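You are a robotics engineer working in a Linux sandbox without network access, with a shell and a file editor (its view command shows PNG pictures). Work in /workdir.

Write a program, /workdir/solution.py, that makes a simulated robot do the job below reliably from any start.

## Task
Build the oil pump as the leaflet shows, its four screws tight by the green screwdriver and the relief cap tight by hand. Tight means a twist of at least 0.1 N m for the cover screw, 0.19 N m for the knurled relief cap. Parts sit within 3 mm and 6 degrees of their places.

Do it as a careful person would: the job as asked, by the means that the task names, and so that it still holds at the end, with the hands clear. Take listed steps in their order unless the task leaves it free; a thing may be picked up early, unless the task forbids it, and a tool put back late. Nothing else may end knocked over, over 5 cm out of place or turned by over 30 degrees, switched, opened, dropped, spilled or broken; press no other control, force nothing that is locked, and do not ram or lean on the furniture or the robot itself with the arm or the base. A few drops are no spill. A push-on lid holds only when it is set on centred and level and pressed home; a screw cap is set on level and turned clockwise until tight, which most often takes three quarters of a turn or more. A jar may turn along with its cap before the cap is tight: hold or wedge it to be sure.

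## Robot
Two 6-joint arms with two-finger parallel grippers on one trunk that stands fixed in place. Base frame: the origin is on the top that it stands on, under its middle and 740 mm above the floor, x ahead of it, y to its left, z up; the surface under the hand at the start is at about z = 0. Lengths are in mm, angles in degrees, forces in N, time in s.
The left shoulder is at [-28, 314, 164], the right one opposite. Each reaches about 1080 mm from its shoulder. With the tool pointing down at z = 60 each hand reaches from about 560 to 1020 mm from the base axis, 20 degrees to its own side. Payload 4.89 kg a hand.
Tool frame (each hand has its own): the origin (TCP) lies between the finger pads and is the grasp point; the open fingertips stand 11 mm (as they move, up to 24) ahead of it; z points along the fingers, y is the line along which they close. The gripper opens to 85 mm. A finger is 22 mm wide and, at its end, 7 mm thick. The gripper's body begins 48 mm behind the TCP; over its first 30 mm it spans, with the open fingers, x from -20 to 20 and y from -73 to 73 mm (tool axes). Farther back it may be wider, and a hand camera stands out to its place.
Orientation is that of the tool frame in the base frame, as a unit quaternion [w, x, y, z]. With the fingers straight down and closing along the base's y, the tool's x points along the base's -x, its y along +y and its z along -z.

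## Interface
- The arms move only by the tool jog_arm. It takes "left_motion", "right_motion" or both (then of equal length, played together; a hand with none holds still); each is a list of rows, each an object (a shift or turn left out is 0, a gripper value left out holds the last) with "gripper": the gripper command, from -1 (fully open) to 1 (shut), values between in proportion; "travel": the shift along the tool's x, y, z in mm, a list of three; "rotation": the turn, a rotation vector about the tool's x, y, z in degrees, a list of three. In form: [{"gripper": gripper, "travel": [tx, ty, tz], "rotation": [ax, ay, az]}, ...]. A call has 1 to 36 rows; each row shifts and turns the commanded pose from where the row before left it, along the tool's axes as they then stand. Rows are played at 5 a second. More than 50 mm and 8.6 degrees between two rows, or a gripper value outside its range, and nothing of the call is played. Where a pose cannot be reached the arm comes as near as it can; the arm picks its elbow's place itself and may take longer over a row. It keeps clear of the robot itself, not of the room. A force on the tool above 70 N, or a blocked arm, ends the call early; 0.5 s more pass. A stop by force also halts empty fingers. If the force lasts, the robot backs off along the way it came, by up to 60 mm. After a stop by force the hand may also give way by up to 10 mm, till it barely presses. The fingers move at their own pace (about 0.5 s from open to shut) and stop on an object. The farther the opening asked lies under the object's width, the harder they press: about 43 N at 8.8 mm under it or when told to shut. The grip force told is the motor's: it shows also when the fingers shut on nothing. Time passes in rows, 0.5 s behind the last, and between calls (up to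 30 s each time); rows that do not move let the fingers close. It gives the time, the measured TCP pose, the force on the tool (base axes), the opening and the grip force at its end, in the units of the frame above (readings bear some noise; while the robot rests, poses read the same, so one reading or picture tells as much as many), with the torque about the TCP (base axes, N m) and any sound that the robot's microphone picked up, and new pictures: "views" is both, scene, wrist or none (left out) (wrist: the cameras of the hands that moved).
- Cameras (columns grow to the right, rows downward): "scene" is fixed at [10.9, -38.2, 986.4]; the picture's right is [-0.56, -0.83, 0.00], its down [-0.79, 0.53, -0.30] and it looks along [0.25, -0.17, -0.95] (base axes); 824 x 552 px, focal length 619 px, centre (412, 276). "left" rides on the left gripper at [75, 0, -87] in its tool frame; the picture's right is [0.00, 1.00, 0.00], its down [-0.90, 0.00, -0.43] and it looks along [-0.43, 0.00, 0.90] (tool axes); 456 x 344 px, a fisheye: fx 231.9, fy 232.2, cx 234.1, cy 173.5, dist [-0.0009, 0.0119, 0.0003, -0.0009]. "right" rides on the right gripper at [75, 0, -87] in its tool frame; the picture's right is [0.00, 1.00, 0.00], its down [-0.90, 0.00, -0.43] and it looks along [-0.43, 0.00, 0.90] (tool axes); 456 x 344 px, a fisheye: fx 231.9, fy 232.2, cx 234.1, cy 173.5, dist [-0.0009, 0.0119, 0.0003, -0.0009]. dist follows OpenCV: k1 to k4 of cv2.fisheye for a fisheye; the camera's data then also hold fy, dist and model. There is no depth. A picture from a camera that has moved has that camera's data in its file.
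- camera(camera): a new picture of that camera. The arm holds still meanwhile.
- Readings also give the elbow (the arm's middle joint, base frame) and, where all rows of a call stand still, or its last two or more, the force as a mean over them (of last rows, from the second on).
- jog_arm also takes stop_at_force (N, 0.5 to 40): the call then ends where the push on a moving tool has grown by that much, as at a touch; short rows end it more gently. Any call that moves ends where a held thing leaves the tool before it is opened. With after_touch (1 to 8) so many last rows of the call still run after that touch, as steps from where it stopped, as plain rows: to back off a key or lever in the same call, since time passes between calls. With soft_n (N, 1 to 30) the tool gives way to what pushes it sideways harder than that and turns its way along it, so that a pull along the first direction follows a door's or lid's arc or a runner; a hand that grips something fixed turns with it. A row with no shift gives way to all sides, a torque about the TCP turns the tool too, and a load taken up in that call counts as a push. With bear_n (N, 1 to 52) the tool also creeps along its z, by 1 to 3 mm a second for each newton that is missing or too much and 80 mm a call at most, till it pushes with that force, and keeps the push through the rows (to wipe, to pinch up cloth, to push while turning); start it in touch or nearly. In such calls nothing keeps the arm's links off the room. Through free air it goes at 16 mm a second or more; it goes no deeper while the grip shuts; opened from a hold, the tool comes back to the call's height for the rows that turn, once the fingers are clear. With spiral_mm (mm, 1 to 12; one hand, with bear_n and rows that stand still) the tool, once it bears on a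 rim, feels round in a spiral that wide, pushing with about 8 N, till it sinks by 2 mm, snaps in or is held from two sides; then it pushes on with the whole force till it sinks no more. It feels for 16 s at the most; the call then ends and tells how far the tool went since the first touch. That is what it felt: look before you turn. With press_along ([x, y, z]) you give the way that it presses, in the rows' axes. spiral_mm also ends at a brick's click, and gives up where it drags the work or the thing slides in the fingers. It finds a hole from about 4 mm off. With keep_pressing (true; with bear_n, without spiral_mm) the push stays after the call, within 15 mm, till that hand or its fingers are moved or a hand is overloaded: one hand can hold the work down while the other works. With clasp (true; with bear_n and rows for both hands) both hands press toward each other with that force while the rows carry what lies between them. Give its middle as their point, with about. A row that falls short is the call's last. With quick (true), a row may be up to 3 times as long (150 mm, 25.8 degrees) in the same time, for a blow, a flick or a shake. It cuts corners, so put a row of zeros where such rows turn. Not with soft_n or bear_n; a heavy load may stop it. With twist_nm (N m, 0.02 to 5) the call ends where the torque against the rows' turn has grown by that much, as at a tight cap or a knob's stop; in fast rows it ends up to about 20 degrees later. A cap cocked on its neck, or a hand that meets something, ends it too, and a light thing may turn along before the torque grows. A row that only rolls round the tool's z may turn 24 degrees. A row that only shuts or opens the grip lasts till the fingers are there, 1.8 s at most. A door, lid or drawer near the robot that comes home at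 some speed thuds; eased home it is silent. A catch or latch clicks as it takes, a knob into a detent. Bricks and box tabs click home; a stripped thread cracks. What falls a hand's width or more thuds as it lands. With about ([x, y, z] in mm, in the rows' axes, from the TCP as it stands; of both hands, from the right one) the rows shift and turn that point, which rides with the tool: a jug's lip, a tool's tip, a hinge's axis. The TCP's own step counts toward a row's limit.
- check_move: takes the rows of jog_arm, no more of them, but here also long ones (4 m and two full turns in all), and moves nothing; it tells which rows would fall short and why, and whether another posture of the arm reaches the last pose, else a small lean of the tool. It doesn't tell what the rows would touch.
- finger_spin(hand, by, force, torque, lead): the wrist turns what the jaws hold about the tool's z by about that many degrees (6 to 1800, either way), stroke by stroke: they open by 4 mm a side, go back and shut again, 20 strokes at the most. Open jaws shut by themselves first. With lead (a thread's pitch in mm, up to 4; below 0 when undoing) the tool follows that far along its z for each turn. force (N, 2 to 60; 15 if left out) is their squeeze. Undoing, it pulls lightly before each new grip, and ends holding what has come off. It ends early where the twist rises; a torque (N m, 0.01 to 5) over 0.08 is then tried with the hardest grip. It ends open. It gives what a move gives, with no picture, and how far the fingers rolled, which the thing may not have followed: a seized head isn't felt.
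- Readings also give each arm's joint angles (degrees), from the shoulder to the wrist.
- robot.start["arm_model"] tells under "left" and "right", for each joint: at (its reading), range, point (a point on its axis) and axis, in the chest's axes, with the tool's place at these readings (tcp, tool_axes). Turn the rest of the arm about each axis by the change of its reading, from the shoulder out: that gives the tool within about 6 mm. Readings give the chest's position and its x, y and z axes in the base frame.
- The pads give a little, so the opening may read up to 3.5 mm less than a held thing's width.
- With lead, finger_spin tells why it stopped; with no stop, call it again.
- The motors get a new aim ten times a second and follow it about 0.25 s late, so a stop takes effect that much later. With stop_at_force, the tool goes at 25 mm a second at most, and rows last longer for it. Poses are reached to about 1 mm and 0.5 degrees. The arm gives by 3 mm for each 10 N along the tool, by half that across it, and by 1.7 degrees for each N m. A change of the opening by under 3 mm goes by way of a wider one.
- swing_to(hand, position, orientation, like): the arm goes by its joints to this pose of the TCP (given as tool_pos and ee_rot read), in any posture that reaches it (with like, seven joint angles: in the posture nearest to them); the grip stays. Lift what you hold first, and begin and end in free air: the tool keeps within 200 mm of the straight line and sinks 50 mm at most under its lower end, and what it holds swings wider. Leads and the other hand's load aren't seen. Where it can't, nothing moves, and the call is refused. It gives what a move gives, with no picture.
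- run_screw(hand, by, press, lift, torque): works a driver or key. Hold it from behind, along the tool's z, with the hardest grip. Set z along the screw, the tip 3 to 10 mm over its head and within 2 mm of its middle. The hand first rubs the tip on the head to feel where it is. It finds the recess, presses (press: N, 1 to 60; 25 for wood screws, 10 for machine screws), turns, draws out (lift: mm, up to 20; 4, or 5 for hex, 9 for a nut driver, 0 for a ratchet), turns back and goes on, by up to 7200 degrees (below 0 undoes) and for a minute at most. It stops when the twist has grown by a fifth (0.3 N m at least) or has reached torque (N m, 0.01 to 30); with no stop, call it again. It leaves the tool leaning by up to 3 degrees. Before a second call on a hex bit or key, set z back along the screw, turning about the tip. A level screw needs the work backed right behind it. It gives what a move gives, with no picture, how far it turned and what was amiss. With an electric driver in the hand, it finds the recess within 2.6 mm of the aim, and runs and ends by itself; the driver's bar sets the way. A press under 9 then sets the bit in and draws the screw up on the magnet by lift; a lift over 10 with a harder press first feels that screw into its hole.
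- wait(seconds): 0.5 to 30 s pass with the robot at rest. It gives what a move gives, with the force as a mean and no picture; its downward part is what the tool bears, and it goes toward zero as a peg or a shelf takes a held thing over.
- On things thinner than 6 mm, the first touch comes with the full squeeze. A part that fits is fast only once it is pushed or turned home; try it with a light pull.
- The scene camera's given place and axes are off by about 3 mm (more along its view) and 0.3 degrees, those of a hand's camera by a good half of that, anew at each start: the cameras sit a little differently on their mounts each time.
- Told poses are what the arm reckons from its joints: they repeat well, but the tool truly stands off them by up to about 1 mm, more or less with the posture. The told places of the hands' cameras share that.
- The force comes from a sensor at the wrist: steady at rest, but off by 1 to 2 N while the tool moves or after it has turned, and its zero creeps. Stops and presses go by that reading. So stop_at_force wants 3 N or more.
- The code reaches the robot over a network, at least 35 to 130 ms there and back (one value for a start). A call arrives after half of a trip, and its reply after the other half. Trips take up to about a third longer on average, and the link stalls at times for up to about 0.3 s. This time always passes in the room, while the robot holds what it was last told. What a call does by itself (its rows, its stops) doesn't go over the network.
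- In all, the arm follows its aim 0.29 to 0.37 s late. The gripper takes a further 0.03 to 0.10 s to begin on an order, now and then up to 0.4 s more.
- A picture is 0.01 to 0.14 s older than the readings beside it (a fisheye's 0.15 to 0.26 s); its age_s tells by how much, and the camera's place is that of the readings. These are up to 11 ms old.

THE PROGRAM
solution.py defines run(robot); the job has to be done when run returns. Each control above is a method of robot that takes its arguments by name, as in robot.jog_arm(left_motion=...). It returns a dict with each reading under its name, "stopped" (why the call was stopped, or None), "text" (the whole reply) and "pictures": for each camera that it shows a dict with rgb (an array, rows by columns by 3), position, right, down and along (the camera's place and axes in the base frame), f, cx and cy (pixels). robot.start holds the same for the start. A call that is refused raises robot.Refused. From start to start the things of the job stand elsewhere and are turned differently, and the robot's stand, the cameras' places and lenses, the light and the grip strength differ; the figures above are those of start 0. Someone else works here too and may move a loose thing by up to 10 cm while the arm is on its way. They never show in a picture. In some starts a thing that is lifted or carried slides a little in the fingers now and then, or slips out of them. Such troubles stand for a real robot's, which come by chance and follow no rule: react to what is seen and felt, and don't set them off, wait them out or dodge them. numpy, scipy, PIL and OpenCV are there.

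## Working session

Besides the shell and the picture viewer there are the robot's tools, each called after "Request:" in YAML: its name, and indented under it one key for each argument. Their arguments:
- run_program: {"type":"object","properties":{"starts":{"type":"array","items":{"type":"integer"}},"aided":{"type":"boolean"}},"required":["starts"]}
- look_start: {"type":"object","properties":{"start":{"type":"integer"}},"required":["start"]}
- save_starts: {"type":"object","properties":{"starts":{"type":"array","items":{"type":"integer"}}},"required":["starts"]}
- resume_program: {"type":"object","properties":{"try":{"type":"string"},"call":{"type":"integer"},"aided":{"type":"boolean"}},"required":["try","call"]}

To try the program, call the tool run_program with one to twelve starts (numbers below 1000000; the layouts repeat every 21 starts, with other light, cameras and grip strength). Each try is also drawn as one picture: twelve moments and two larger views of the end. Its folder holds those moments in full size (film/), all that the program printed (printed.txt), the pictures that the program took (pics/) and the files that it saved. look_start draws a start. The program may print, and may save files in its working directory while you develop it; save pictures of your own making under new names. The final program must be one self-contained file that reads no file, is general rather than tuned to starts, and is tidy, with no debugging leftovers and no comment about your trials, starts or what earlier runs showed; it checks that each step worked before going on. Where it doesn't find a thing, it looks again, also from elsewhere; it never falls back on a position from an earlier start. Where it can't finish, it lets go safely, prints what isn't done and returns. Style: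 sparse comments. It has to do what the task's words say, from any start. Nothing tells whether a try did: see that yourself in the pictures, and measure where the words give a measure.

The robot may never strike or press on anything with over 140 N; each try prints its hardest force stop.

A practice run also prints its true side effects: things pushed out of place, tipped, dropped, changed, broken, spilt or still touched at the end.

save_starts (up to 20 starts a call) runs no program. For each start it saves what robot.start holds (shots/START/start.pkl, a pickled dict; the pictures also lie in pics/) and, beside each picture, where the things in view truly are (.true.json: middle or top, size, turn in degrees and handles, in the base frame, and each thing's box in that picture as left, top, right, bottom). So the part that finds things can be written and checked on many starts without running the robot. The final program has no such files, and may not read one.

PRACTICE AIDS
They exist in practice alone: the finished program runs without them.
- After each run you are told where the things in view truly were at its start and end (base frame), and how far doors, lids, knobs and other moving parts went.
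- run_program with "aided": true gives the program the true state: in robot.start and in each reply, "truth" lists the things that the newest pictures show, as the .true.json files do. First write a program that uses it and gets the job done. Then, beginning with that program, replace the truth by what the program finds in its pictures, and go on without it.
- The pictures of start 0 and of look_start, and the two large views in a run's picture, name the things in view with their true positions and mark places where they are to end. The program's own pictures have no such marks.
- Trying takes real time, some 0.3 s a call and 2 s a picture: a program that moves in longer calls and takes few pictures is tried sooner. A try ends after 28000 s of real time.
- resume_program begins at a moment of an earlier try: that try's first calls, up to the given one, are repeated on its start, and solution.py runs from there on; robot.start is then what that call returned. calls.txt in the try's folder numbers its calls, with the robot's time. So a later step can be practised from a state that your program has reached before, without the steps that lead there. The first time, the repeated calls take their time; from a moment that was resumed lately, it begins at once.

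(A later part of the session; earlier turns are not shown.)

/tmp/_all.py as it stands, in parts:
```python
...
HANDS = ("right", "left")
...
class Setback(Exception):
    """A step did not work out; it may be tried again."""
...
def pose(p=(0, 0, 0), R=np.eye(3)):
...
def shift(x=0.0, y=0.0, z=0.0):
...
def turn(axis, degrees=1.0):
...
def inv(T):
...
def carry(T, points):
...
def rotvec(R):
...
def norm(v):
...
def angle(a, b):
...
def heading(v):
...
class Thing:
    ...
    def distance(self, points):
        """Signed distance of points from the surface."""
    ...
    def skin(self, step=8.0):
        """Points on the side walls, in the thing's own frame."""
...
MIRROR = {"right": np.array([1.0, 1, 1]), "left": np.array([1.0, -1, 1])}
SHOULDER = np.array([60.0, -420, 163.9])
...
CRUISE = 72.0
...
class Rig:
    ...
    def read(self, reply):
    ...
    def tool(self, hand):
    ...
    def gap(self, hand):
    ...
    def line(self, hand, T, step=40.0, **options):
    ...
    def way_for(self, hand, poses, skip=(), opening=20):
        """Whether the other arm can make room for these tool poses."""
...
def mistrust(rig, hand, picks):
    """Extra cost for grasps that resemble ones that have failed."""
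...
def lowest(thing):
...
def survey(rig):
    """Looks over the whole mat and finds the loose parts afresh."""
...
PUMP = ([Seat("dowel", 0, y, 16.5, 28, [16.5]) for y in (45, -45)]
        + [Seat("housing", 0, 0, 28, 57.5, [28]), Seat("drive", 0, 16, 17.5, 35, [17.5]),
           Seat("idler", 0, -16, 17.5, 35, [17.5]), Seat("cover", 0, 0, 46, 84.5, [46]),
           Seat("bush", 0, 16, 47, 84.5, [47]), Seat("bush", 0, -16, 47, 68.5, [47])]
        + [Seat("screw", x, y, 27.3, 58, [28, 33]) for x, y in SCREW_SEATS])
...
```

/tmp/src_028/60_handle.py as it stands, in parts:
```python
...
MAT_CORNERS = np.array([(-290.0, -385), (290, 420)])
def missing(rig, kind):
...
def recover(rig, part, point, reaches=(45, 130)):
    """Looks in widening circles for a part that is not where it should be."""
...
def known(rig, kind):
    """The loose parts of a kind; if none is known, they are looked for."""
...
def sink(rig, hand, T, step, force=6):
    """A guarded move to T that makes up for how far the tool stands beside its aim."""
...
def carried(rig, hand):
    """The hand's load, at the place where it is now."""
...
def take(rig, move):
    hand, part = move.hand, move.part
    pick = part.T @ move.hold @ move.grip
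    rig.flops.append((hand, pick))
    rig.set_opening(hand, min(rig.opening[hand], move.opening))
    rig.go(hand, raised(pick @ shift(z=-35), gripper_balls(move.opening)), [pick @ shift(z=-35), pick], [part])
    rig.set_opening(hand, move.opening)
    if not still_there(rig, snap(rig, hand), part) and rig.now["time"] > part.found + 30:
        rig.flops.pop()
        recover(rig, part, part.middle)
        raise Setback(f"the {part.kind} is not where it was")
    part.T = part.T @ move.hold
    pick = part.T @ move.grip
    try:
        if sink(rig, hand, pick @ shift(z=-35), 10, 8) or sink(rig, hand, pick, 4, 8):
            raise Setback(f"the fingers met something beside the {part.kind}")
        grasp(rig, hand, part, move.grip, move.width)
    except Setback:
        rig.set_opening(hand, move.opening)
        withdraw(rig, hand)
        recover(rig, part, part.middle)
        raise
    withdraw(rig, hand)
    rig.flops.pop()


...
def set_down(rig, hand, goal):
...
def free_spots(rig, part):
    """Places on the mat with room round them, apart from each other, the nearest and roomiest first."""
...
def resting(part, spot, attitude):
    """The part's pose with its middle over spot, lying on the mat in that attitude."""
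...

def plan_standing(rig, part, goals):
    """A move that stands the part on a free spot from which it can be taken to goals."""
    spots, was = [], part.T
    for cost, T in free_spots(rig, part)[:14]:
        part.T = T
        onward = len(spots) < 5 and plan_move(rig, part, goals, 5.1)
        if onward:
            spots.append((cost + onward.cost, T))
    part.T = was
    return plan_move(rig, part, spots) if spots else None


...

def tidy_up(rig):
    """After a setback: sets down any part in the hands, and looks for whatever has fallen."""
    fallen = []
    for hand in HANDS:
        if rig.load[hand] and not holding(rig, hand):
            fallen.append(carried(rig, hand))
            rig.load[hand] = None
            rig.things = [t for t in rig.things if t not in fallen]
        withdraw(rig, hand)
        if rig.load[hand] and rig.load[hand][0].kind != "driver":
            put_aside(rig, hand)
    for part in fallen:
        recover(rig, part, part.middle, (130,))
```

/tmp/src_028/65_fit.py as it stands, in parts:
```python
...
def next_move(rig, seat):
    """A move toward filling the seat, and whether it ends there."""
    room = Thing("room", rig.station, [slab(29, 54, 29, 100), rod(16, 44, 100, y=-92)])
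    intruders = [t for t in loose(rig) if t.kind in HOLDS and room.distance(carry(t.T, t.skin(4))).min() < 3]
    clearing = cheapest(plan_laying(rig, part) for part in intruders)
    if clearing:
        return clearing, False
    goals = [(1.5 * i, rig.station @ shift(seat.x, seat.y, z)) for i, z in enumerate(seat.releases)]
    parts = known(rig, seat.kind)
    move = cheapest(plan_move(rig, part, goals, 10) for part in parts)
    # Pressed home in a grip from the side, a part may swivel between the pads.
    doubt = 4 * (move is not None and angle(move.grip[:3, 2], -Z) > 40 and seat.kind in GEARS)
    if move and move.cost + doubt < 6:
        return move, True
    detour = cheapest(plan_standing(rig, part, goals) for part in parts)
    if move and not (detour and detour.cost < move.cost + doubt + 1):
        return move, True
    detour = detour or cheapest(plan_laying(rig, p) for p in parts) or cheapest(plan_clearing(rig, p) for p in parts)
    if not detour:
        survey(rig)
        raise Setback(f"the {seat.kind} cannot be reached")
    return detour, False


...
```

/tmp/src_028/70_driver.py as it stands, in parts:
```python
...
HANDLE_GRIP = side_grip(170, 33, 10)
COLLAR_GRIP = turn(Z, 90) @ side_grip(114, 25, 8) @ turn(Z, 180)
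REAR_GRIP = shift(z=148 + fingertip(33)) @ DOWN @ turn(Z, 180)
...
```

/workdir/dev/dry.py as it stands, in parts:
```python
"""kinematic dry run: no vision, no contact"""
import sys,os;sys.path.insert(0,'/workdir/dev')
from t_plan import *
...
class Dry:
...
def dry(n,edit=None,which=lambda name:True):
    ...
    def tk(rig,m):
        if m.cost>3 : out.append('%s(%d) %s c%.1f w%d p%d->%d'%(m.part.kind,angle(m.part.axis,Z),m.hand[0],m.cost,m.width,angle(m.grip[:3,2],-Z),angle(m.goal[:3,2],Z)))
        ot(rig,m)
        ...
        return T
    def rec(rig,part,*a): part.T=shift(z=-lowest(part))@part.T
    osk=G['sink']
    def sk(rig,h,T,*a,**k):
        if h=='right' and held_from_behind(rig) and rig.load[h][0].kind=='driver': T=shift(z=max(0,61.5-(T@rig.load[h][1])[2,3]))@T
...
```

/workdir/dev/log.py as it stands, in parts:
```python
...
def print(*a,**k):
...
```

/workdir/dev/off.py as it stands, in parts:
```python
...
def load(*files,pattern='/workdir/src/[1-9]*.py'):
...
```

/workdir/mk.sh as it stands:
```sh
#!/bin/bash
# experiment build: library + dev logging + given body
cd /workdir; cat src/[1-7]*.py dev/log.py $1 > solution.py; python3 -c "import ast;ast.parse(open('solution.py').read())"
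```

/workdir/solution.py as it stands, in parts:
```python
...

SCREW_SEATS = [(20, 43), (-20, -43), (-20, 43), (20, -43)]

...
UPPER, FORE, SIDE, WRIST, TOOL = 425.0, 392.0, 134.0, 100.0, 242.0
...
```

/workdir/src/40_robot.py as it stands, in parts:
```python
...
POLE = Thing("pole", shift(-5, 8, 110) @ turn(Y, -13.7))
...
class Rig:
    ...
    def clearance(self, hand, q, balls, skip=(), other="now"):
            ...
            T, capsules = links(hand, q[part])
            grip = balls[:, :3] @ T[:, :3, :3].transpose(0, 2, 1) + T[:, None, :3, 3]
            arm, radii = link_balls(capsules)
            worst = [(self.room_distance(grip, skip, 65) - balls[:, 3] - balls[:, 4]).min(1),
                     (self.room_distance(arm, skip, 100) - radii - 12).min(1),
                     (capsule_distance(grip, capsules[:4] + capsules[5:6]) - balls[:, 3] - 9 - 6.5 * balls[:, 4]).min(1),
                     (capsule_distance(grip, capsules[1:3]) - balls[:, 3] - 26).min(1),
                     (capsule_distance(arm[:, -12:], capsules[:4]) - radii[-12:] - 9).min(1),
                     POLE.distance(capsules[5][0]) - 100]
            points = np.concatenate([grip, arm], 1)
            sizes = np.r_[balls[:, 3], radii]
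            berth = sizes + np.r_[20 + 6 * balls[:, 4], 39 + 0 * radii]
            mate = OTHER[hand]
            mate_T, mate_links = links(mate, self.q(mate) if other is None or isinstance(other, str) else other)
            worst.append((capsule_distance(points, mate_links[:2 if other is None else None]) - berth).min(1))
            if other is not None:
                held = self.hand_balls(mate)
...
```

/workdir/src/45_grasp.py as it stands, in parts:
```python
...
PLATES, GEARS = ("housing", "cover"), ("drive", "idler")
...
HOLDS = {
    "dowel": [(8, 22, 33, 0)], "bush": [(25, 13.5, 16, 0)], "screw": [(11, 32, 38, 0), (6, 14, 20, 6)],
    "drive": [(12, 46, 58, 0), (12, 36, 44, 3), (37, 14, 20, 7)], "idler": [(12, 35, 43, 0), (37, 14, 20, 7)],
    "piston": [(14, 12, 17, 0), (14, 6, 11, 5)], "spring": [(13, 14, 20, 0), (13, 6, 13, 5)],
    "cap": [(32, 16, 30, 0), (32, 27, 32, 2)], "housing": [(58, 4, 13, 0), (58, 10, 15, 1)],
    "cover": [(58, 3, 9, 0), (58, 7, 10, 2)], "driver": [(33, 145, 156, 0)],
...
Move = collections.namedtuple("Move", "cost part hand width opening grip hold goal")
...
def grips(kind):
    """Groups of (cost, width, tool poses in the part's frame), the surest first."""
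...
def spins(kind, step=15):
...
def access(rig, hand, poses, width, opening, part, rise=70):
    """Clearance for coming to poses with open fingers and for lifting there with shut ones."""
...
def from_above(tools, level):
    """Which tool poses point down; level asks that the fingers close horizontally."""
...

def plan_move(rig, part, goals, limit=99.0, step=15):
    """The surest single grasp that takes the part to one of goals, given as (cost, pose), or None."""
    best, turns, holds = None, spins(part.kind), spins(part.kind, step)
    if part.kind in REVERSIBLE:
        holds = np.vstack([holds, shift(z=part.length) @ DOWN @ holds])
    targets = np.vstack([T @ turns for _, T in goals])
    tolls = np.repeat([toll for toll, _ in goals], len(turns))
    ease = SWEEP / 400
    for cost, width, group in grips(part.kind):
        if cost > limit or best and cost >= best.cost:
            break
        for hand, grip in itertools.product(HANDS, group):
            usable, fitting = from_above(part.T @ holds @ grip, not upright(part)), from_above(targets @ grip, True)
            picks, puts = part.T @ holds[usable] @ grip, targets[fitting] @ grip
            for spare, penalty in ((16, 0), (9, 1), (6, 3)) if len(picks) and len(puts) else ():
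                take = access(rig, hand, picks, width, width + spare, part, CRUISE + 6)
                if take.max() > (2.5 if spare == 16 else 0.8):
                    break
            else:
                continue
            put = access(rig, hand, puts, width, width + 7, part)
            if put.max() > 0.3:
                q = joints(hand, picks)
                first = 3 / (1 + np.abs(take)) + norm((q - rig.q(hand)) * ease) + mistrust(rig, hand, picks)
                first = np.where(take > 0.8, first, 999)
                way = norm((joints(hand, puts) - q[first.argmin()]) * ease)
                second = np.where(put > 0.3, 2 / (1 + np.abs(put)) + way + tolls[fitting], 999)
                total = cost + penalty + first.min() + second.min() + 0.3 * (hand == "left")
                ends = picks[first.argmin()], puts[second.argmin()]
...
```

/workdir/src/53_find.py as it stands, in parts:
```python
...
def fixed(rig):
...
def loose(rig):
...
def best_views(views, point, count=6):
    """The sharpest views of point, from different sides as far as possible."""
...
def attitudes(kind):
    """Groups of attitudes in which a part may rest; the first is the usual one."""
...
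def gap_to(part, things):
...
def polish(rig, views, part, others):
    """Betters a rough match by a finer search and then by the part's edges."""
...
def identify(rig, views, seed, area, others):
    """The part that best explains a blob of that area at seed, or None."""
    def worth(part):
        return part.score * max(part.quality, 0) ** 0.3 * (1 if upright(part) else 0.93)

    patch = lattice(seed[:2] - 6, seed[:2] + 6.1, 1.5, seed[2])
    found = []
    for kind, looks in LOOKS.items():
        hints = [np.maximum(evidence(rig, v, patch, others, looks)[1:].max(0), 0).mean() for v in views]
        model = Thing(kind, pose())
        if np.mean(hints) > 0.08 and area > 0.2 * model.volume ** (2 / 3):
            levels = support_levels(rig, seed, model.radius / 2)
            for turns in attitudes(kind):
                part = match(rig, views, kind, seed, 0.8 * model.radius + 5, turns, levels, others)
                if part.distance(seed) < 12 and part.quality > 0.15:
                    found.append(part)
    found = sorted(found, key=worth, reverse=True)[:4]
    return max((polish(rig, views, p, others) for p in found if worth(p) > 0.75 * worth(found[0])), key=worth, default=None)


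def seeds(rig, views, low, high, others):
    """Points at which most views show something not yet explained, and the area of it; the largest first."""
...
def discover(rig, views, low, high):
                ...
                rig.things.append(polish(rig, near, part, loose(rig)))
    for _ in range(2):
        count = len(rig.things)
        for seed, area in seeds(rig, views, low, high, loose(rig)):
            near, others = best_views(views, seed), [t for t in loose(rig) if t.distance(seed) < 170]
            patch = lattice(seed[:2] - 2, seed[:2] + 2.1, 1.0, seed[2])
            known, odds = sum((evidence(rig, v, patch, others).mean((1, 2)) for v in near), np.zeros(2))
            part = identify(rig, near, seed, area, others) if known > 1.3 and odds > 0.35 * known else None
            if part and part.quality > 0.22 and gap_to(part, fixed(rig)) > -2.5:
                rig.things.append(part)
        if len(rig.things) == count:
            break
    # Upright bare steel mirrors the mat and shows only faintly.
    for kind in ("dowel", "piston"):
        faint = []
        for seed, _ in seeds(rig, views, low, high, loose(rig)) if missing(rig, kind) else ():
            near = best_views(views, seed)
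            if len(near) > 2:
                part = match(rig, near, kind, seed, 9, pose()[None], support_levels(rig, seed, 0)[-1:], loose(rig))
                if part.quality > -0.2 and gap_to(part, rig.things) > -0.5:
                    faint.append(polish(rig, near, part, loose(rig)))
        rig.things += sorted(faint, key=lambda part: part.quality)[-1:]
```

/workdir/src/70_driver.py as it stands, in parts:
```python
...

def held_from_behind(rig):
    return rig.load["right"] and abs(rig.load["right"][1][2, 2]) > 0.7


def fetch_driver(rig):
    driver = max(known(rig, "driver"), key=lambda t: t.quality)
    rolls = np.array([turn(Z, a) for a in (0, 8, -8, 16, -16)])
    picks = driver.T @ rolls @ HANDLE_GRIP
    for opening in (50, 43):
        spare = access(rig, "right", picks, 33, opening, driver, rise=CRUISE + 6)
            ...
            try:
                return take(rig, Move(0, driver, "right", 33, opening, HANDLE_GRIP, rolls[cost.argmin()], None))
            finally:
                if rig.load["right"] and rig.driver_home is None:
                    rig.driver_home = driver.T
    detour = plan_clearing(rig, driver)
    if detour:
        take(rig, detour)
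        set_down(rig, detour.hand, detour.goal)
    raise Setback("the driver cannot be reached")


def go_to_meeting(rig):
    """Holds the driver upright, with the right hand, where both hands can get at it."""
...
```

View /tmp/o.png

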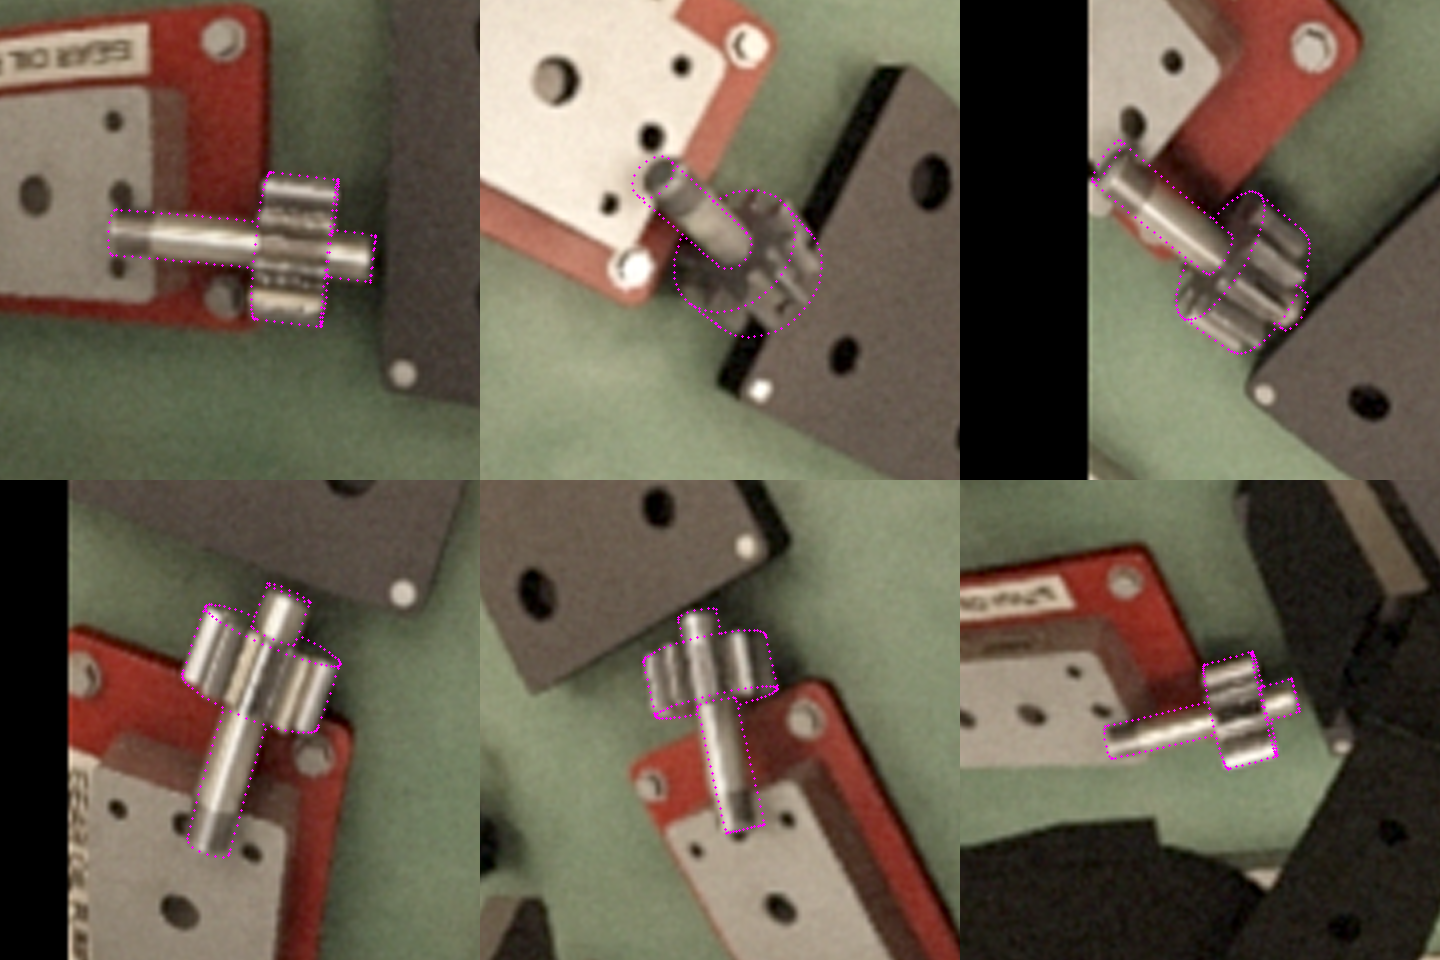

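```bash
cd /workdir; python3 - <<'E'
def sub(f,a,b,n=1):
    s=open(f).read(); assert s.count(a)==n,(f,a,s.count(a)); open(f,'w').write(s.replace(a,b))
f='src/53_find.py'
sub(f,'''    return max((polish(rig, views, p, others) for p in found if worth(p) > 0.75 * worth(found[0])), key=worth, default=None)
''','''    found = [polish(rig, views, part, others) for part in found if worth(part) > 0.75 * worth(found[0])]
    sunk = {part: -min(gap_to(part, fixed(rig)), 0) for part in found}
    found = [part for part in found if part.quality > 0.22 and sunk[part] < (4.5 if part.quality > 0.5 else 2.5)]
    return max(found, key=lambda part: worth(part) * (1 - 0.03 * sunk[part]), default=None)
''')
sub(f,'''            if part and part.quality > 0.22 and gap_to(part, fixed(rig)) > -2.5:
''','''            if part:
''')
sub(f,'''        for seed, _ in seeds(rig, views, low, high, loose(rig)) if missing(rig, kind) else ():
            near = best_views(views, seed)
            if len(near) > 2:''','''        for seed, area in seeds(rig, views, low, high, loose(rig)) if missing(rig, kind) else ():
            near = best_views(views, seed)
            if len(near) > 2 and area < 500:''')
sub(f,'gap_to(part, rig.things) > -0.5','gap_to(part, rig.things) > 0.5')

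f='src/45_grasp.py'
sub(f,'''def plan_move(''','''def thin(part, width):
    """Whether the fingertips have to feel for the surface that the part lies on."""
    return width < 12 and angle(part.axis, Z) > 60


def plan_move(''')
sub(f,'''            for spare, penalty in ((16, 0), (9, 1), (6, 3)) if len(picks) and len(puts) else ():
                take = access(rig, hand, picks, width, width + spare, part, CRUISE + 6)''','''            for spare, penalty in ((16, 0), (9, 1), (6, 3)) if len(picks) and len(puts) else ():
                take = access(rig, hand, shift(z=1.5 * thin(part, width)) @ picks, width, width + spare, part, CRUISE + 6)''')
sub(f,'''            put = access(rig, hand, puts, width, width + 7, part)''','''            put = access(rig, hand, shift(z=1.5 * thin(part, width)) @ puts, width, width + 7, part)''')

f='src/60_handle.py'
sub(f,'''        if sink(rig, hand, pick @ shift(z=-35), 10, 8) or sink(rig, hand, pick, 4, 8):
            raise Setback(f"the fingers met something beside the {part.kind}")
''','''        feeling = thin(part, move.width)
        if sink(rig, hand, pick @ shift(z=-35), 10, 8) or sink(rig, hand, pick @ shift(z=-4 * feeling), 4, 8):
            raise Setback(f"the fingers met something beside the {part.kind}")
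        if feeling and sink(rig, hand, shift(z=-2) @ pick, 0.5, 3.5):
            rig.line(hand, shift(z=0.7) @ rig.tool(hand))
''')
s=open(f).read()
a=s.index('def plan_standing(');b=s.index('def tidy_up(')
s=s[:a]+'''def restings(kind):
    """The attitudes in which a part may be put down, as (cost, attitude)."""
    usual, *lying = attitudes(kind)
    groups = [usual] + (lying[2:] if kind in GEARS else lying[:1])
    return [(max(5 * i - 4, 0), T) for i, group in enumerate(groups) for T in group[::3 if kind == "driver" else 2]]


def free_places(rig, part, ways, count, distance=0):
    """Poses with room round them, as (cost, pose), on count spots of the mat that are that far away if possible."""
    low, high = MAT_CORNERS + rig.station[:2, 3]
    spine, found = np.linspace(0, part.length, 9)[:, None] * Z, []
    for cost, spot in sorted(free_spots(rig, part), key=lambda spot: norm((spot[1][:3, 3] - part.middle)[:2]) < distance):
        places = np.array([resting(part, spot, T) for _, T in ways])
        points = np.array([carry(T, spine) for T in places])
        room = [t.distance(points) for t in rig.things if t is not part]
        room += [norm((points - SHOULDER * m)[..., :2]) - 80 for m in MIRROR.values()]
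        room.append(np.minimum(points[..., :2] - low, high - points[..., :2]).min(-1))
        good = np.flatnonzero(np.min(room, (0, 2)) > part.high[:2].max() + 8)
        if len(good):
            found.append([(cost + ways[i][0], places[i]) for i in good])
        if len(found) == count:
            break
    return sum(found, [])


def plan_standing(rig, part, goals):
    """A move that stands the part on a free spot from which it can be taken to goals."""
    spots, was = [], part.T
    for cost, T in free_spots(rig, part)[:14]:
        part.T = T
        onward = len(spots) < 5 and plan_move(rig, part, goals, 5.1)
        if onward:
            spots.append((cost + onward.cost, T))
    part.T = was
    return plan_move(rig, part, spots) if spots else None


def regrasp_costs(rig, part, places):
    """What the surest grasp would cost with the part at each of the places."""
    if part.kind == "driver":
        return np.where(access(rig, "right", places @ HANDLE_GRIP, 33, 50, part, CRUISE + 6) > 3, 0, 20)
    costs = np.full(len(places), 10.0)
    for cost, width, group in itertools.takewhile(lambda group: group[0] < 7, grips(part.kind)):
        for hand, grip in itertools.product(HANDS, group):
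            picks = (shift(z=1.5 * (width < 12)) @ places[:, None] @ spins(part.kind, 90) @ grip).reshape(-1, 4, 4)
            rows = from_above(picks, True)
            rows = rows[costs[rows * len(places) // len(picks)] > cost]
            if len(rows):
                costs[rows[access(rig, hand, picks[rows], width, width + 9, part) > 1.2] * len(places) // len(picks)] = cost
    return costs


def plan_laying(rig, part, distance=60):
    """A move that gets the part out into the open, that far away at least, standing or lying."""
    goals = free_places(rig, part, restings(part.kind), 8 if part.kind == "driver" else 3, distance)
    if not goals:
        return None
    tolls, places = zip(*goals)
    return plan_move(rig, part, list(zip(tolls + regrasp_costs(rig, part, np.array(places)), places)), step=5)


def plan_clearing(rig, part):
    """A move that takes a neighbour out of the way."""
    near = [t for t in loose(rig) if t is not part and t.kind != "driver" and gap_to(part, [t]) < 70]
    for other in sorted(near, key=lambda t: gap_to(part, [t]))[:3]:
        move = plan_laying(rig, other, 170)
        if move:
            return move
    return None


def put_aside(rig, hand):
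    """Sets the load down on the mat: standing, lying, or else in the attitude in which it is held."""
    part, held = carried(rig, hand), rig.load[hand][1]
    width = rig.gap(hand)
    as_held = [(20, turn(Z, a) @ part.T) for a in range(0, 360, 30)]
    places = sorted(free_places(rig, part, restings(part.kind) + as_held, 12), key=lambda place: place[0])
    for _, T in places:
        targets = T @ spins(part.kind)
        targets = targets[from_above(targets @ inv(held), True)]
        spare = access(rig, hand, shift(z=width < 12) @ targets @ inv(held), width, width + 7, part) if len(targets) else [0]
        if max(spare) > 0.3:
            return set_down(rig, hand, targets[np.argmax(spare)])
    raise Setback(f"no room to put the {part.kind} down")


'''+s[b:]
open(f,'w').write(s)
sub(f,'''        if rig.load[hand] and rig.load[hand][0].kind != "driver":
''','''        if rig.load[hand] and not wielded(rig, hand):
''')

f='src/65_fit.py'
sub(f,'''[t for t in loose(rig) if t.kind in HOLDS and room.distance(carry(t.T, t.skin(4))).min() < 3]''','''[t for t in loose(rig) if gap_to(t, [room]) < 3]''')
sub(f,''' > 40 and seat.kind in GEARS)''',''' > 40)''')

f='src/70_driver.py'
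sub(f,'''def held_from_behind(''','''def wielded(rig, hand):
    """Whether the hand holds the driver in one of its working grips."""
    part, held = rig.load[hand]
    working = (HANDLE_GRIP, REAR_GRIP) if hand == "right" else (COLLAR_GRIP,)
    return part.kind == "driver" and any(norm((G @ held)[:3, 3]) < 45 and norm(rotvec(G @ held)) < 20 for G in working)


def held_from_behind(''')
sub(f,'''    driver = max(known(rig, "driver"), key=lambda t: t.quality)
''','''    driver = max(known(rig, "driver"), key=lambda t: t.quality)
    if rig.driver_home is None:
        rig.driver_home = driver.T
''')
s=open(f).read()
a=s.index('            try:\n                return take(rig, Move');b=s.index('def go_to_meeting')
s=s[:a]+'''            return take(rig, Move(0, driver, "right", 33, opening, HANDLE_GRIP, rolls[cost.argmin()], None))
    detour = plan_laying(rig, driver) or plan_clearing(rig, driver)
    if detour:
        take(rig, detour)
        set_down(rig, detour.hand, detour.goal)
    else:
        recover(rig, driver, driver.middle, (130,))
    raise Setback("the driver had no way to be gripped")


'''+s[b:]
open(f,'w').write(s)
E
sed -n '/^def fetch_driver/,/^def go_to/p' src/70_driver.py
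```

```text
def fetch_driver(rig):
    driver = max(known(rig, "driver"), key=lambda t: t.quality)
    if rig.driver_home is None:
        rig.driver_home = driver.T
    rolls = np.array([turn(Z, a) for a in (0, 8, -8, 16, -16)])
    picks = driver.T @ rolls @ HANDLE_GRIP
    for opening in (50, 43):
        spare = access(rig, "right", picks, 33, opening, driver, rise=CRUISE + 6)
        if spare.max() > 0.8:
            cost = np.where(spare > 0.8, 3 / (1 + np.abs(spare)) + mistrust(rig, "right", picks) + 0.2 * np.arange(5), 99)
            return take(rig, Move(0, driver, "right", 33, opening, HANDLE_GRIP, rolls[cost.argmin()], None))
    detour = plan_laying(rig, driver) or plan_clearing(rig, driver)
    if detour:
        take(rig, detour)
        set_down(rig, detour.hand, detour.goal)
    else:
        recover(rig, driver, driver.middle, (130,))
    raise Setback("the driver had no way to be gripped")


def go_to_meeting(rig):
```

```bash
cd /workdir; python3 - <<'E'
f='src/70_driver.py'
s=open(f).read()
a=s.index('def fetch_driver');b=s.index('def go_to_meeting')
s=s[:a]+'''def plan_fetching(rig, driver):
    rolls = np.array([turn(Z, a) for a in (0, 8, -8, 16, -16)])
    picks = driver.T @ rolls @ HANDLE_GRIP
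    for opening in (50, 43):
        spare = access(rig, "right", picks, 33, opening, driver, rise=CRUISE + 6)
        if spare.max() > 0.8 and rig.way_for("right", [picks[spare.argmax()]], [driver], opening):
            cost = np.where(spare > 0.8, 3 / (1 + np.abs(spare)) + mistrust(rig, "right", picks) + 0.2 * np.arange(5), 99)
            return Move(0, driver, "right", 33, opening, HANDLE_GRIP, rolls[cost.argmin()], None)
    return None


def fetch_driver(rig):
    """Takes the driver by its handle; where the right hand cannot, the driver or a neighbour is moved first."""
    plans = (plan_clearing, plan_laying) if rig.driver_home is None else (plan_laying, plan_clearing)
    for _ in range(4):
        driver = max(known(rig, "driver"), key=lambda t: t.quality)
        move = plan_fetching(rig, driver) or plans[0](rig, driver) or plans[1](rig, driver)
        if not move:
            break
        try:
            take(rig, move)
        finally:
            if rig.load[move.hand] and move.part is driver and rig.driver_home is None:
                rig.driver_home = driver.T
        if move.goal is None:
            return
        set_down(rig, move.hand, move.goal)
    survey(rig)
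    raise Setback("the driver cannot be reached")


'''+s[b:]
open(f,'w').write(s)
E
cat > /tmp/t5.py <<'E'
"dropped-driver dry runs"
import sys;sys.path.insert(0,'/workdir/dev')
from dry import *
rng=np.random.default_rng(int(sys.argv[1]))
for i in range(int(sys.argv[2])):
    n=int(rng.choice([0,5,8,12,14,16,18,9]))
    def edit(r):
        d=next(t for t in r.things if t.kind=='driver');r.driver_home=d.T
        for s in PUMP:
            t=next((t for t in loose(r) if t.kind==s.kind),None)
            if t is None: t=Thing(s.kind,pose());r.things.append(t)
            t.T=r.station@shift(s.x,s.y,s.z);t.built=True
        while True:
            p=np.array([280,-280,0])+rng.normal(0,110,3)*[1,1,0] if i else carry(r.station,[-105,220,0])
            d.T=resting(d,pose(p),turn(Z,rng.uniform(0,360))@turn(Y,86.5))
            pts=carry(d.T,d.skin(6))
            if gap_to(d,[t for t in r.things if t is not d])>0 and min(norm((pts-SHOULDER*m)[:,:2]).min() for m in MIRROR.values())>78 and carry(inv(r.station),pts)[:,0].min()>-300: break
        print('driver at',carry(inv(r.station),carry(d.T,153*Z)),carry(d.T,153*Z),int(heading(d.axis)),end=' ')
    dry(n,edit,lambda name:'(20, 43)' in name and 'tighten' in name or 'back' in name)
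E
export OMP_NUM_THREADS=1; sed -i 's/if m.cost>3 : out.append/if m.cost>3 or m.part.kind=="driver" and m.goal is not None: out.append/' dev/dry.py; (timeout 500 python3 /tmp/t5.py 1 12 > /tmp/a.txt 2>&1 &) ; timeout 500 python3 /tmp/t5.py 2 12 > /tmp/b.txt 2>&1; sleep 15; cat /tmp/a.txt /tmp/b.txt
```

```text
driver at [-103.9  169.1   17.3] [ 196.1 -217.9   17.3] -88 setback: the driver cannot be reached
setback: the driver cannot be reached
setback: the driver cannot be reached
setback: the driver cannot be reached
setback: the driver cannot be reached
setback: the driver cannot be reached
setback: the driver cannot be reached
setback: the driver cannot be reached
setback: the driver cannot be reached
setback: the driver cannot be reached
setback: the driver cannot be reached
setback: the driver cannot be reached
12 cpu 67 sim 875 calls 746 ['driver(86) r c7.7 w33 p144->86', 'driver(86) r c5.1 w33 p144->86', 'driver(86) r c5.1 w33 p144->86', 'driver(86) r c5.1 w33 p144->86', 'driver(86) r c5.1 w33 p144->86', 'driver(86) r c5.1 w33 p144->86', 'driver(86) r c4.8 w33 p144->86', 'driver(86) r c4.8 w33 p144->86', 'driver(86) r c4.8 w33 p144->86', 'driver(86) r c4.8 w33 p144->86', 'driver(86) r c5.1 w33 p144->86', 'driver(86) r c5.1 w33 p144->86', 'driver(86) r c5.1 w33 p144->86', 'driver(86) r c5.1 w33 p144->86', 'driver(86) r c4.8 w33 p144->86', 'driver(86) r c4.8 w33 p144->86', 'driver(86) r c5.1 w33 p144->86', 'driver(86) r c5.1 w33 p144->86', 'driver(86) r c5.1 w33 p144->86', 'driver(86) r c5.1 w33 p144->86', 'driver(86) r c4.8 w33 p144->86', 'driver(86) r c4.8 w33 p144->86', 'driver(86) r c4.8 w33 p144->86', 'driver(86) r c4.9 w33 p144->86', 'FAILED tighten the screw at (20, 43)', 'driver(86) r c5.1 w33 p144->86', 'driver(86) r c5.1 w33 p144->86', 'driver(86) r c5.1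 w33 p144->86', 'driver(86) r c4.8 w33 p144->86', 'driver(86) r c4.9 w33 p144->86', 'driver(86) r c4.8 w33 p144->86', 'driver(86) r c4.8 w33 p144->86', 'driver(86) r c4.8 w33 p144->86', 'driver(86) r c4.9 w33 p144->86', 'driver(86) r c4.8 w33 p144->86', 'driver(86) r c4.8 w33 p144->86', 'driver(86) r c5.1 w33 p144->86', 'driver(86) r c5.1 w33 p144->86', 'driver(86) r c4.8 w33 p144->86', 'driver(86) r c4.9 w33 p144->86', 'driver(86) r c5.1 w33 p144->86', 'driver(86) r c4.8 w33 p144->86', 'driver(86) r c4.9 w33 p144->86', 'driver(86) r c4.8 w33 p144->86', 'driver(86) r c4.8 w33 p144->86', 'driver(86) r c5.1 w33 p144->86', 'driver(86) r c4.8 w33 p144->86', 'driver(86) r c4.8 w33 p144->86', 'driver(86) r c4.8 w33 p144->86', 'FAILED put the screwdriver back']
driver at [ 73.4 274.1  17.3] [ 323.4 -312.9   17.3] 109 14 cpu 2 sim 147 calls 79 []
driver at [-120.3  268.6   17.3] [ 129.7 -168.4   17.3] 107 18 cpu 5 sim 143 calls 79 []
driver at [-239.2   38.    17.3] [  60.8 -549.    17.3] -178 setback: the driver cannot be reached
setback: the driver cannot be reached
setback: the driver cannot be reached
setback: the driver cannot be reached
setback: the driver cannot be reached
setback: the driver cannot be reached
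setback: the driver cannot be reached
setback: the driver cannot be reached
setback: the driver cannot be reached
setback: the driver cannot be reached
setback: the driver cannot be reached
setback: the driver cannot be reached
8 cpu 9 sim 31 calls 19 ['spring(0) r c3.1 w13 p11->0', 'FAILED tighten the screw at (20, 43)', 'FAILED put the screwdriver back']
driver at [-119.2  326.6   17.3] [180.8 -60.4  17.3] 164 12 cpu 5 sim 142 calls 75 []
driver at [ 152.9 -172.9   17.3] [ 452.9 -359.9   17.3] -108 9 cpu 2 sim 144 calls 78 []
driver at [100.8  94.5  17.3] [ 350.8 -392.5   17.3] -72 16 cpu 3 sim 147 calls 79 ['lean 1.5']
driver at [ 96.9 -17.9  17.3] [ 396.9 -204.9   17.3] 124 UNREACHABLE left [ 47.3 143.5 642.8] [np.float64(14.506359573017733), np.float64(-34.037027318050946), np.float64(0.0), np.float64(68.19334602303394), np.float64(34.95850006004132), np.float64(59.69743751292526), np.float64(-8.50496183642096)]
0 cpu 4 sim 147 calls 79 []
driver at [ 162.1 -110.8   17.3] [ 462.1 -297.8   17.3] -38 0 cpu 2 sim 145 calls 77 []
driver at [ 64.8 269.4  17.3] [ 314.8 -217.6   17.3] 155 16 cpu 4 sim 146 calls 80 ['lean 1.5']
driver at [131.4 214.7  17.3] [ 431.4 -372.3   17.3] 88 8 cpu 4 sim 146 calls 79 []
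driver at [-116.6  407.6   17.3] [ 133.4 -179.4   17.3] 57 14 cpu 8 sim 184 calls 97 ['driver(86) r c8.0 w33 p59->86']
driver at [125.5  72.3  17.3] [ 375.5 -414.7   17.3] -87 16 cpu 3 sim 146 calls 79 ['lean 1.5']
driver at [-128.2  261.9   17.3] [ 171.8 -225.1   17.3] 7 5 cpu 2 sim 146 calls 76 []
```

```bash
cd /workdir; python3 - <<'E'
s=open('dev/dry.py').read()
s=s.replace("def rec(rig,part,*a): part.T=shift(z=-lowest(part))@part.T","""def rec(rig,part,*a):
        if part.kind=='driver': part.T=resting(part,pose(part.middle*[1,1,0]),turn(Z,heading(part.axis))@turn(Y,86.5))
        part.T=shift(z=-lowest(part))@part.T""")
open('dev/dry.py','w').write(s)
E
export OMP_NUM_THREADS=1; pkill -f t5.py; (timeout 200 python3 /tmp/t5.py 1 14 > /tmp/a.txt 2>&1 &) ; timeout 200 python3 /tmp/t5.py 2 14 > /tmp/b.txt 2>&1; sleep 15; cat /tmp/a.txt /tmp/b.txt | uniq | cut -c1-250
```

```text
driver at [-103.9  169.1   17.3] [ 196.1 -217.9   17.3] -88 12 cpu 15 sim 173 calls 95 ['driver(86) r c7.7 w33 p144->86']
driver at [ 73.4 274.1  17.3] [ 323.4 -312.9   17.3] 109 14 cpu 3 sim 147 calls 79 []
driver at [ 72.9 -44.9  17.3] [ 372.9 -231.9   17.3] 98 0 cpu 2 sim 147 calls 78 []
driver at [-161.2  103.7   17.3] [ 138.8 -283.3   17.3] -37 12 cpu 9 sim 189 calls 94 ['driver(86) l c7.0 w33 p131->86']
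driver at [ 84.  133.1  17.3] [ 334.  -303.9   17.3] 114 18 cpu 6 sim 164 calls 96 ['driver(86) r c5.5 w33 p144->86']
driver at [-150.1   16.3   17.3] [ 149.9 -370.7   17.3] 113 setback: the driver cannot be reached
setback: the driver cannot be reached
12 cpu 8 sim 5 calls 2 ['FAILED tighten the screw at (20, 43)', 'FAILED put the screwdriver back']
driver at [157.8 177.9  17.3] [ 407.8 -309.1   17.3] 44 16 cpu 2 sim 148 calls 79 ['lean 1.5']
driver at [220.8 258.5  17.3] [ 520.8 -328.5   17.3] 83 8 cpu 3 sim 149 calls 81 []
driver at [-106.9  -51.5   17.3] [ 193.1 -238.5   17.3] -34 0 cpu 3 sim 146 calls 79 []
driver at [-154.6  237.7   17.3] [  95.4 -199.3   17.3] 42 18 cpu 7 sim 172 calls 96 ['driver(86) r c6.1 w33 p36->86']
driver at [-159.5  228.3   17.3] [  90.5 -258.7   17.3] -113 16 cpu 7 sim 179 calls 100 ['driver(86) r c5.8 w33 p144->86', 'lean 1.5']
driver at [-120.3  268.6   17.3] [ 129.7 -168.4   17.3] 107 18 cpu 4 sim 143 calls 79 []
driver at [-239.2   38.    17.3] [  60.8 -549.    17.3] -178 setback: the driver cannot be reached
setback: the driver cannot be reached
8 cpu 6 sim 31 calls 19 ['spring(0) r c3.1 w13 p11->0', 'FAILED tighten the screw at (20, 43)', 'FAILED put the screwdriver back']
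driver at [-119.2  326.6   17.3] [180.8 -60.4  17.3] 164 12 cpu 5 sim 142 calls 75 []
driver at [ 152.9 -172.9   17.3] [ 452.9 -359.9   17.3] -108 9 cpu 3 sim 144 calls 78 []
driver at [100.8  94.5  17.3] [ 350.8 -392.5   17.3] -72 16 cpu 3 sim 147 calls 79 ['lean 1.5']
driver at [ 96.9 -17.9  17.3] [ 396.9 -204.9   17.3] 124 UNREACHABLE left [ 47.3 143.5 642.8] [np.float64(14.506359573017733), np.float64(-34.037027318050946), np.float64(0.0), np.float64(68.19334602303394), np.float64(34.95850006004132), np.float64(
0 cpu 3 sim 147 calls 79 []
driver at [ 162.1 -110.8   17.3] [ 462.1 -297.8   17.3] -38 0 cpu 2 sim 145 calls 77 []
driver at [ 64.8 269.4  17.3] [ 314.8 -217.6   17.3] 155 16 cpu 4 sim 146 calls 80 ['lean 1.5']
driver at [131.4 214.7  17.3] [ 431.4 -372.3   17.3] 88 8 cpu 3 sim 146 calls 79 []
driver at [-116.6  407.6   17.3] [ 133.4 -179.4   17.3] 57 14 cpu 7 sim 184 calls 97 ['driver(86) r c8.0 w33 p59->86']
driver at [125.5  72.3  17.3] [ 375.5 -414.7   17.3] -87 16 cpu 3 sim 146 calls 79 ['lean 1.5']
driver at [-128.2  261.9   17.3] [ 171.8 -225.1   17.3] 7 5 cpu 2 sim 146 calls 76 []
driver at [126.5 118.2  17.3] [ 426.5 -268.8   17.3] -104 12 cpu 2 sim 138 calls 76 []
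driver at [-29.7 287.1  17.3] [ 270.3 -299.9   17.3] -16 8 cpu 3 sim 167 calls 94 ['driver(86) r c4.8 w33 p24->86']
```

```bash
cd /workdir; export OMP_NUM_THREADS=1; pkill -f t5.py; (timeout 420 python3 dev/dry.py 0 12 16 5 9 10 11 > /tmp/a.txt 2>&1; python3 /tmp/t4.py 027_start0 8 35 drive | tail -3 >> /tmp/a.txt ) & timeout 450 python3 dev/dry.py 18 14 19 8 15 17 4 > /tmp/b.txt 2>&1; wait; cat /tmp/a.txt /tmp/b.txt | uniq | cut -c1-420
```

```text
0 cpu 41 sim 882 calls 508 ['drive(76) r c11.2 w12 p47->0', 'screw(0) r c4.6 w11 p24->0', 'piston(90) r c11.7 w14 p59->0']
UNREACHABLE left [115.1 309.7 645.9] [np.float64(17.97664424991538), np.float64(-34.695658315375425), np.float64(0.0), np.float64(67.42852158881061), np.float64(45.31041692168971), np.float64(100.9348680101989), np.float64(9.265795398431862)]
12 cpu 43 sim 881 calls 516 ['idler(120) r c22.2 w37 p144->89', 'idler(90) r c6.7 w12 p47->0', 'bush(0) l c5.2 w25 p24->0', 'screw(0) r c4.6 w11 p24->0', 'piston(0) r c7.7 w14 p59->0']
16 cpu 57 sim 948 calls 527 ['drive(68) l c15.5 w12 p69->89', 'drive(90) l c7.6 w12 p47->0', 'cover(0) r c4.8 w58 p12->0', 'bush(0) r c4.8 w25 p23->0', 'bush(0) r c6.4 w25 p35->0', 'screw(0) r c3.1 w11 p11->0', 'screw(0) r c3.3 w11 p11->0', 'screw(0) r c3.4 w11 p12->0', 'lean 1.5', 'lean 2.5', 'lean 4.5']
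5 cpu 22 sim 819 calls 477 ['idler(89) l c22.3 w37 p88->89', 'idler(90) r c4.3 w12 p36->0', 'bush(0) l c5.2 w25 p23->0', 'screw(0) r c4.4 w11 p24->0']
9 cpu 26 sim 814 calls 476 ['screw(0) r c3.1 w11 p0->0', 'screw(0) r c3.2 w11 p12->0']
10 cpu 26 sim 797 calls 472 ['housing(0) r c4.6 w58 p0->0', 'screw(0) r c4.8 w11 p24->0', 'screw(0) l c4.9 w11 p24->0']
11 cpu 21 sim 775 calls 465 ['screw(0) l c3.8 w11 p12->0', 'screw(0) r c4.5 w11 p24->0']
POL drive [11.2 78.6 22.9] 75 -99 2591 0.63 gap -3.2 low -1.4
POL drive [20.9 82.3 16.2] 107 -57 2255 0.56 gap -3.1 low -0.5
POL drive [ 9.8 85.2 29.8] 40 -117 2214 0.50 gap 2.3 low -0.0
18 cpu 50 sim 965 calls 520 ['bush(0) r c5.0 w25 p23->0', 'screw(0) r c3.3 w11 p11->0', 'screw(0) r c3.4 w11 p11->0', 'screw(0) r c3.6 w11 p11->0', 'screw(0) r c3.6 w11 p12->0', 'lean 3.5', 'lean 2.5', 'piston(90) r c14.9 w14 p68->0']
14 cpu 30 sim 807 calls 487 ['housing(0) r c3.1 w58 p11->0', 'drive(107) l c20.4 w37 p119->89', 'drive(90) r c5.5 w12 p36->0', 'screw(0) r c3.2 w11 p11->0', 'lean 1.5']
19 cpu 36 sim 846 calls 498 ['idler(120) r c18.2 w37 p144->89', 'idler(90) l c4.5 w12 p36->0', 'screw(0) r c3.4 w11 p12->0', 'screw(0) l c4.8 w11 p24->0', 'piston(0) l c5.1 w14 p24->0']
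8 cpu 11 sim 726 calls 440 ['bush(0) r c4.7 w25 p23->0']
15 cpu 22 sim 750 calls 464 ['cover(0) r c3.4 w58 p0->0', 'screw(0) r c4.4 w11 p24->0', 'screw(0) r c4.8 w11 p24->0']
17 cpu 20 sim 729 calls 434 ['idler(41) r c4.4 w12 p24->0', 'bush(0) r c4.8 w25 p23->0', 'bush(0) l c7.6 w25 p24->0', 'screw(0) r c3.3 w11 p12->0']
4 cpu 20 sim 773 calls 458 ['bush(0) l c5.1 w25 p24->0']
```

```bash
cd /workdir; python3 - <<'E'
def sub(f,a,b,n=1):
    s=open(f).read(); assert s.count(a)==n,(f,a,s.count(a)); open(f,'w').write(s.replace(a,b))
sub('src/40_robot.py','''                     POLE.distance(capsules[5][0]) - 100]''','''                     POLE.distance(capsules[5][0]) - 100,
                     3 * (norm((T[:, :3, 3] - TOOL * T[:, :3, 2] - SHOULDER * MIRROR[hand])[:, :2]) - 146)]''')
E
export OMP_NUM_THREADS=1; (timeout 420 python3 dev/dry.py 12 > /tmp/a.txt 2>&1 ) & timeout 450 python3 dev/dry.py 16 > /tmp/b.txt 2>&1; wait; cat /tmp/a.txt /tmp/b.txt | uniq | cut -c1-420; ./mk.sh /dev/null; python3 -m pyflakes solution.py 2>/dev/null | head
```

```text
12 cpu 44 sim 871 calls 516 ['idler(120) r c22.2 w37 p144->89', 'idler(90) r c6.7 w12 p47->0', 'bush(0) l c5.2 w25 p24->0', 'screw(0) r c4.6 w11 p24->0', 'piston(0) r c7.7 w14 p59->0']
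16 cpu 61 sim 948 calls 527 ['drive(68) l c15.5 w12 p69->89', 'drive(90) l c7.6 w12 p47->0', 'cover(0) r c4.8 w58 p12->0', 'bush(0) r c4.8 w25 p23->0', 'bush(0) r c6.4 w25 p35->0', 'screw(0) r c3.1 w11 p11->0', 'screw(0) r c3.3 w11 p11->0', 'screw(0) r c3.4 w11 p12->0', 'lean 1.5', 'lean 2.5', 'lean 4.5']
```

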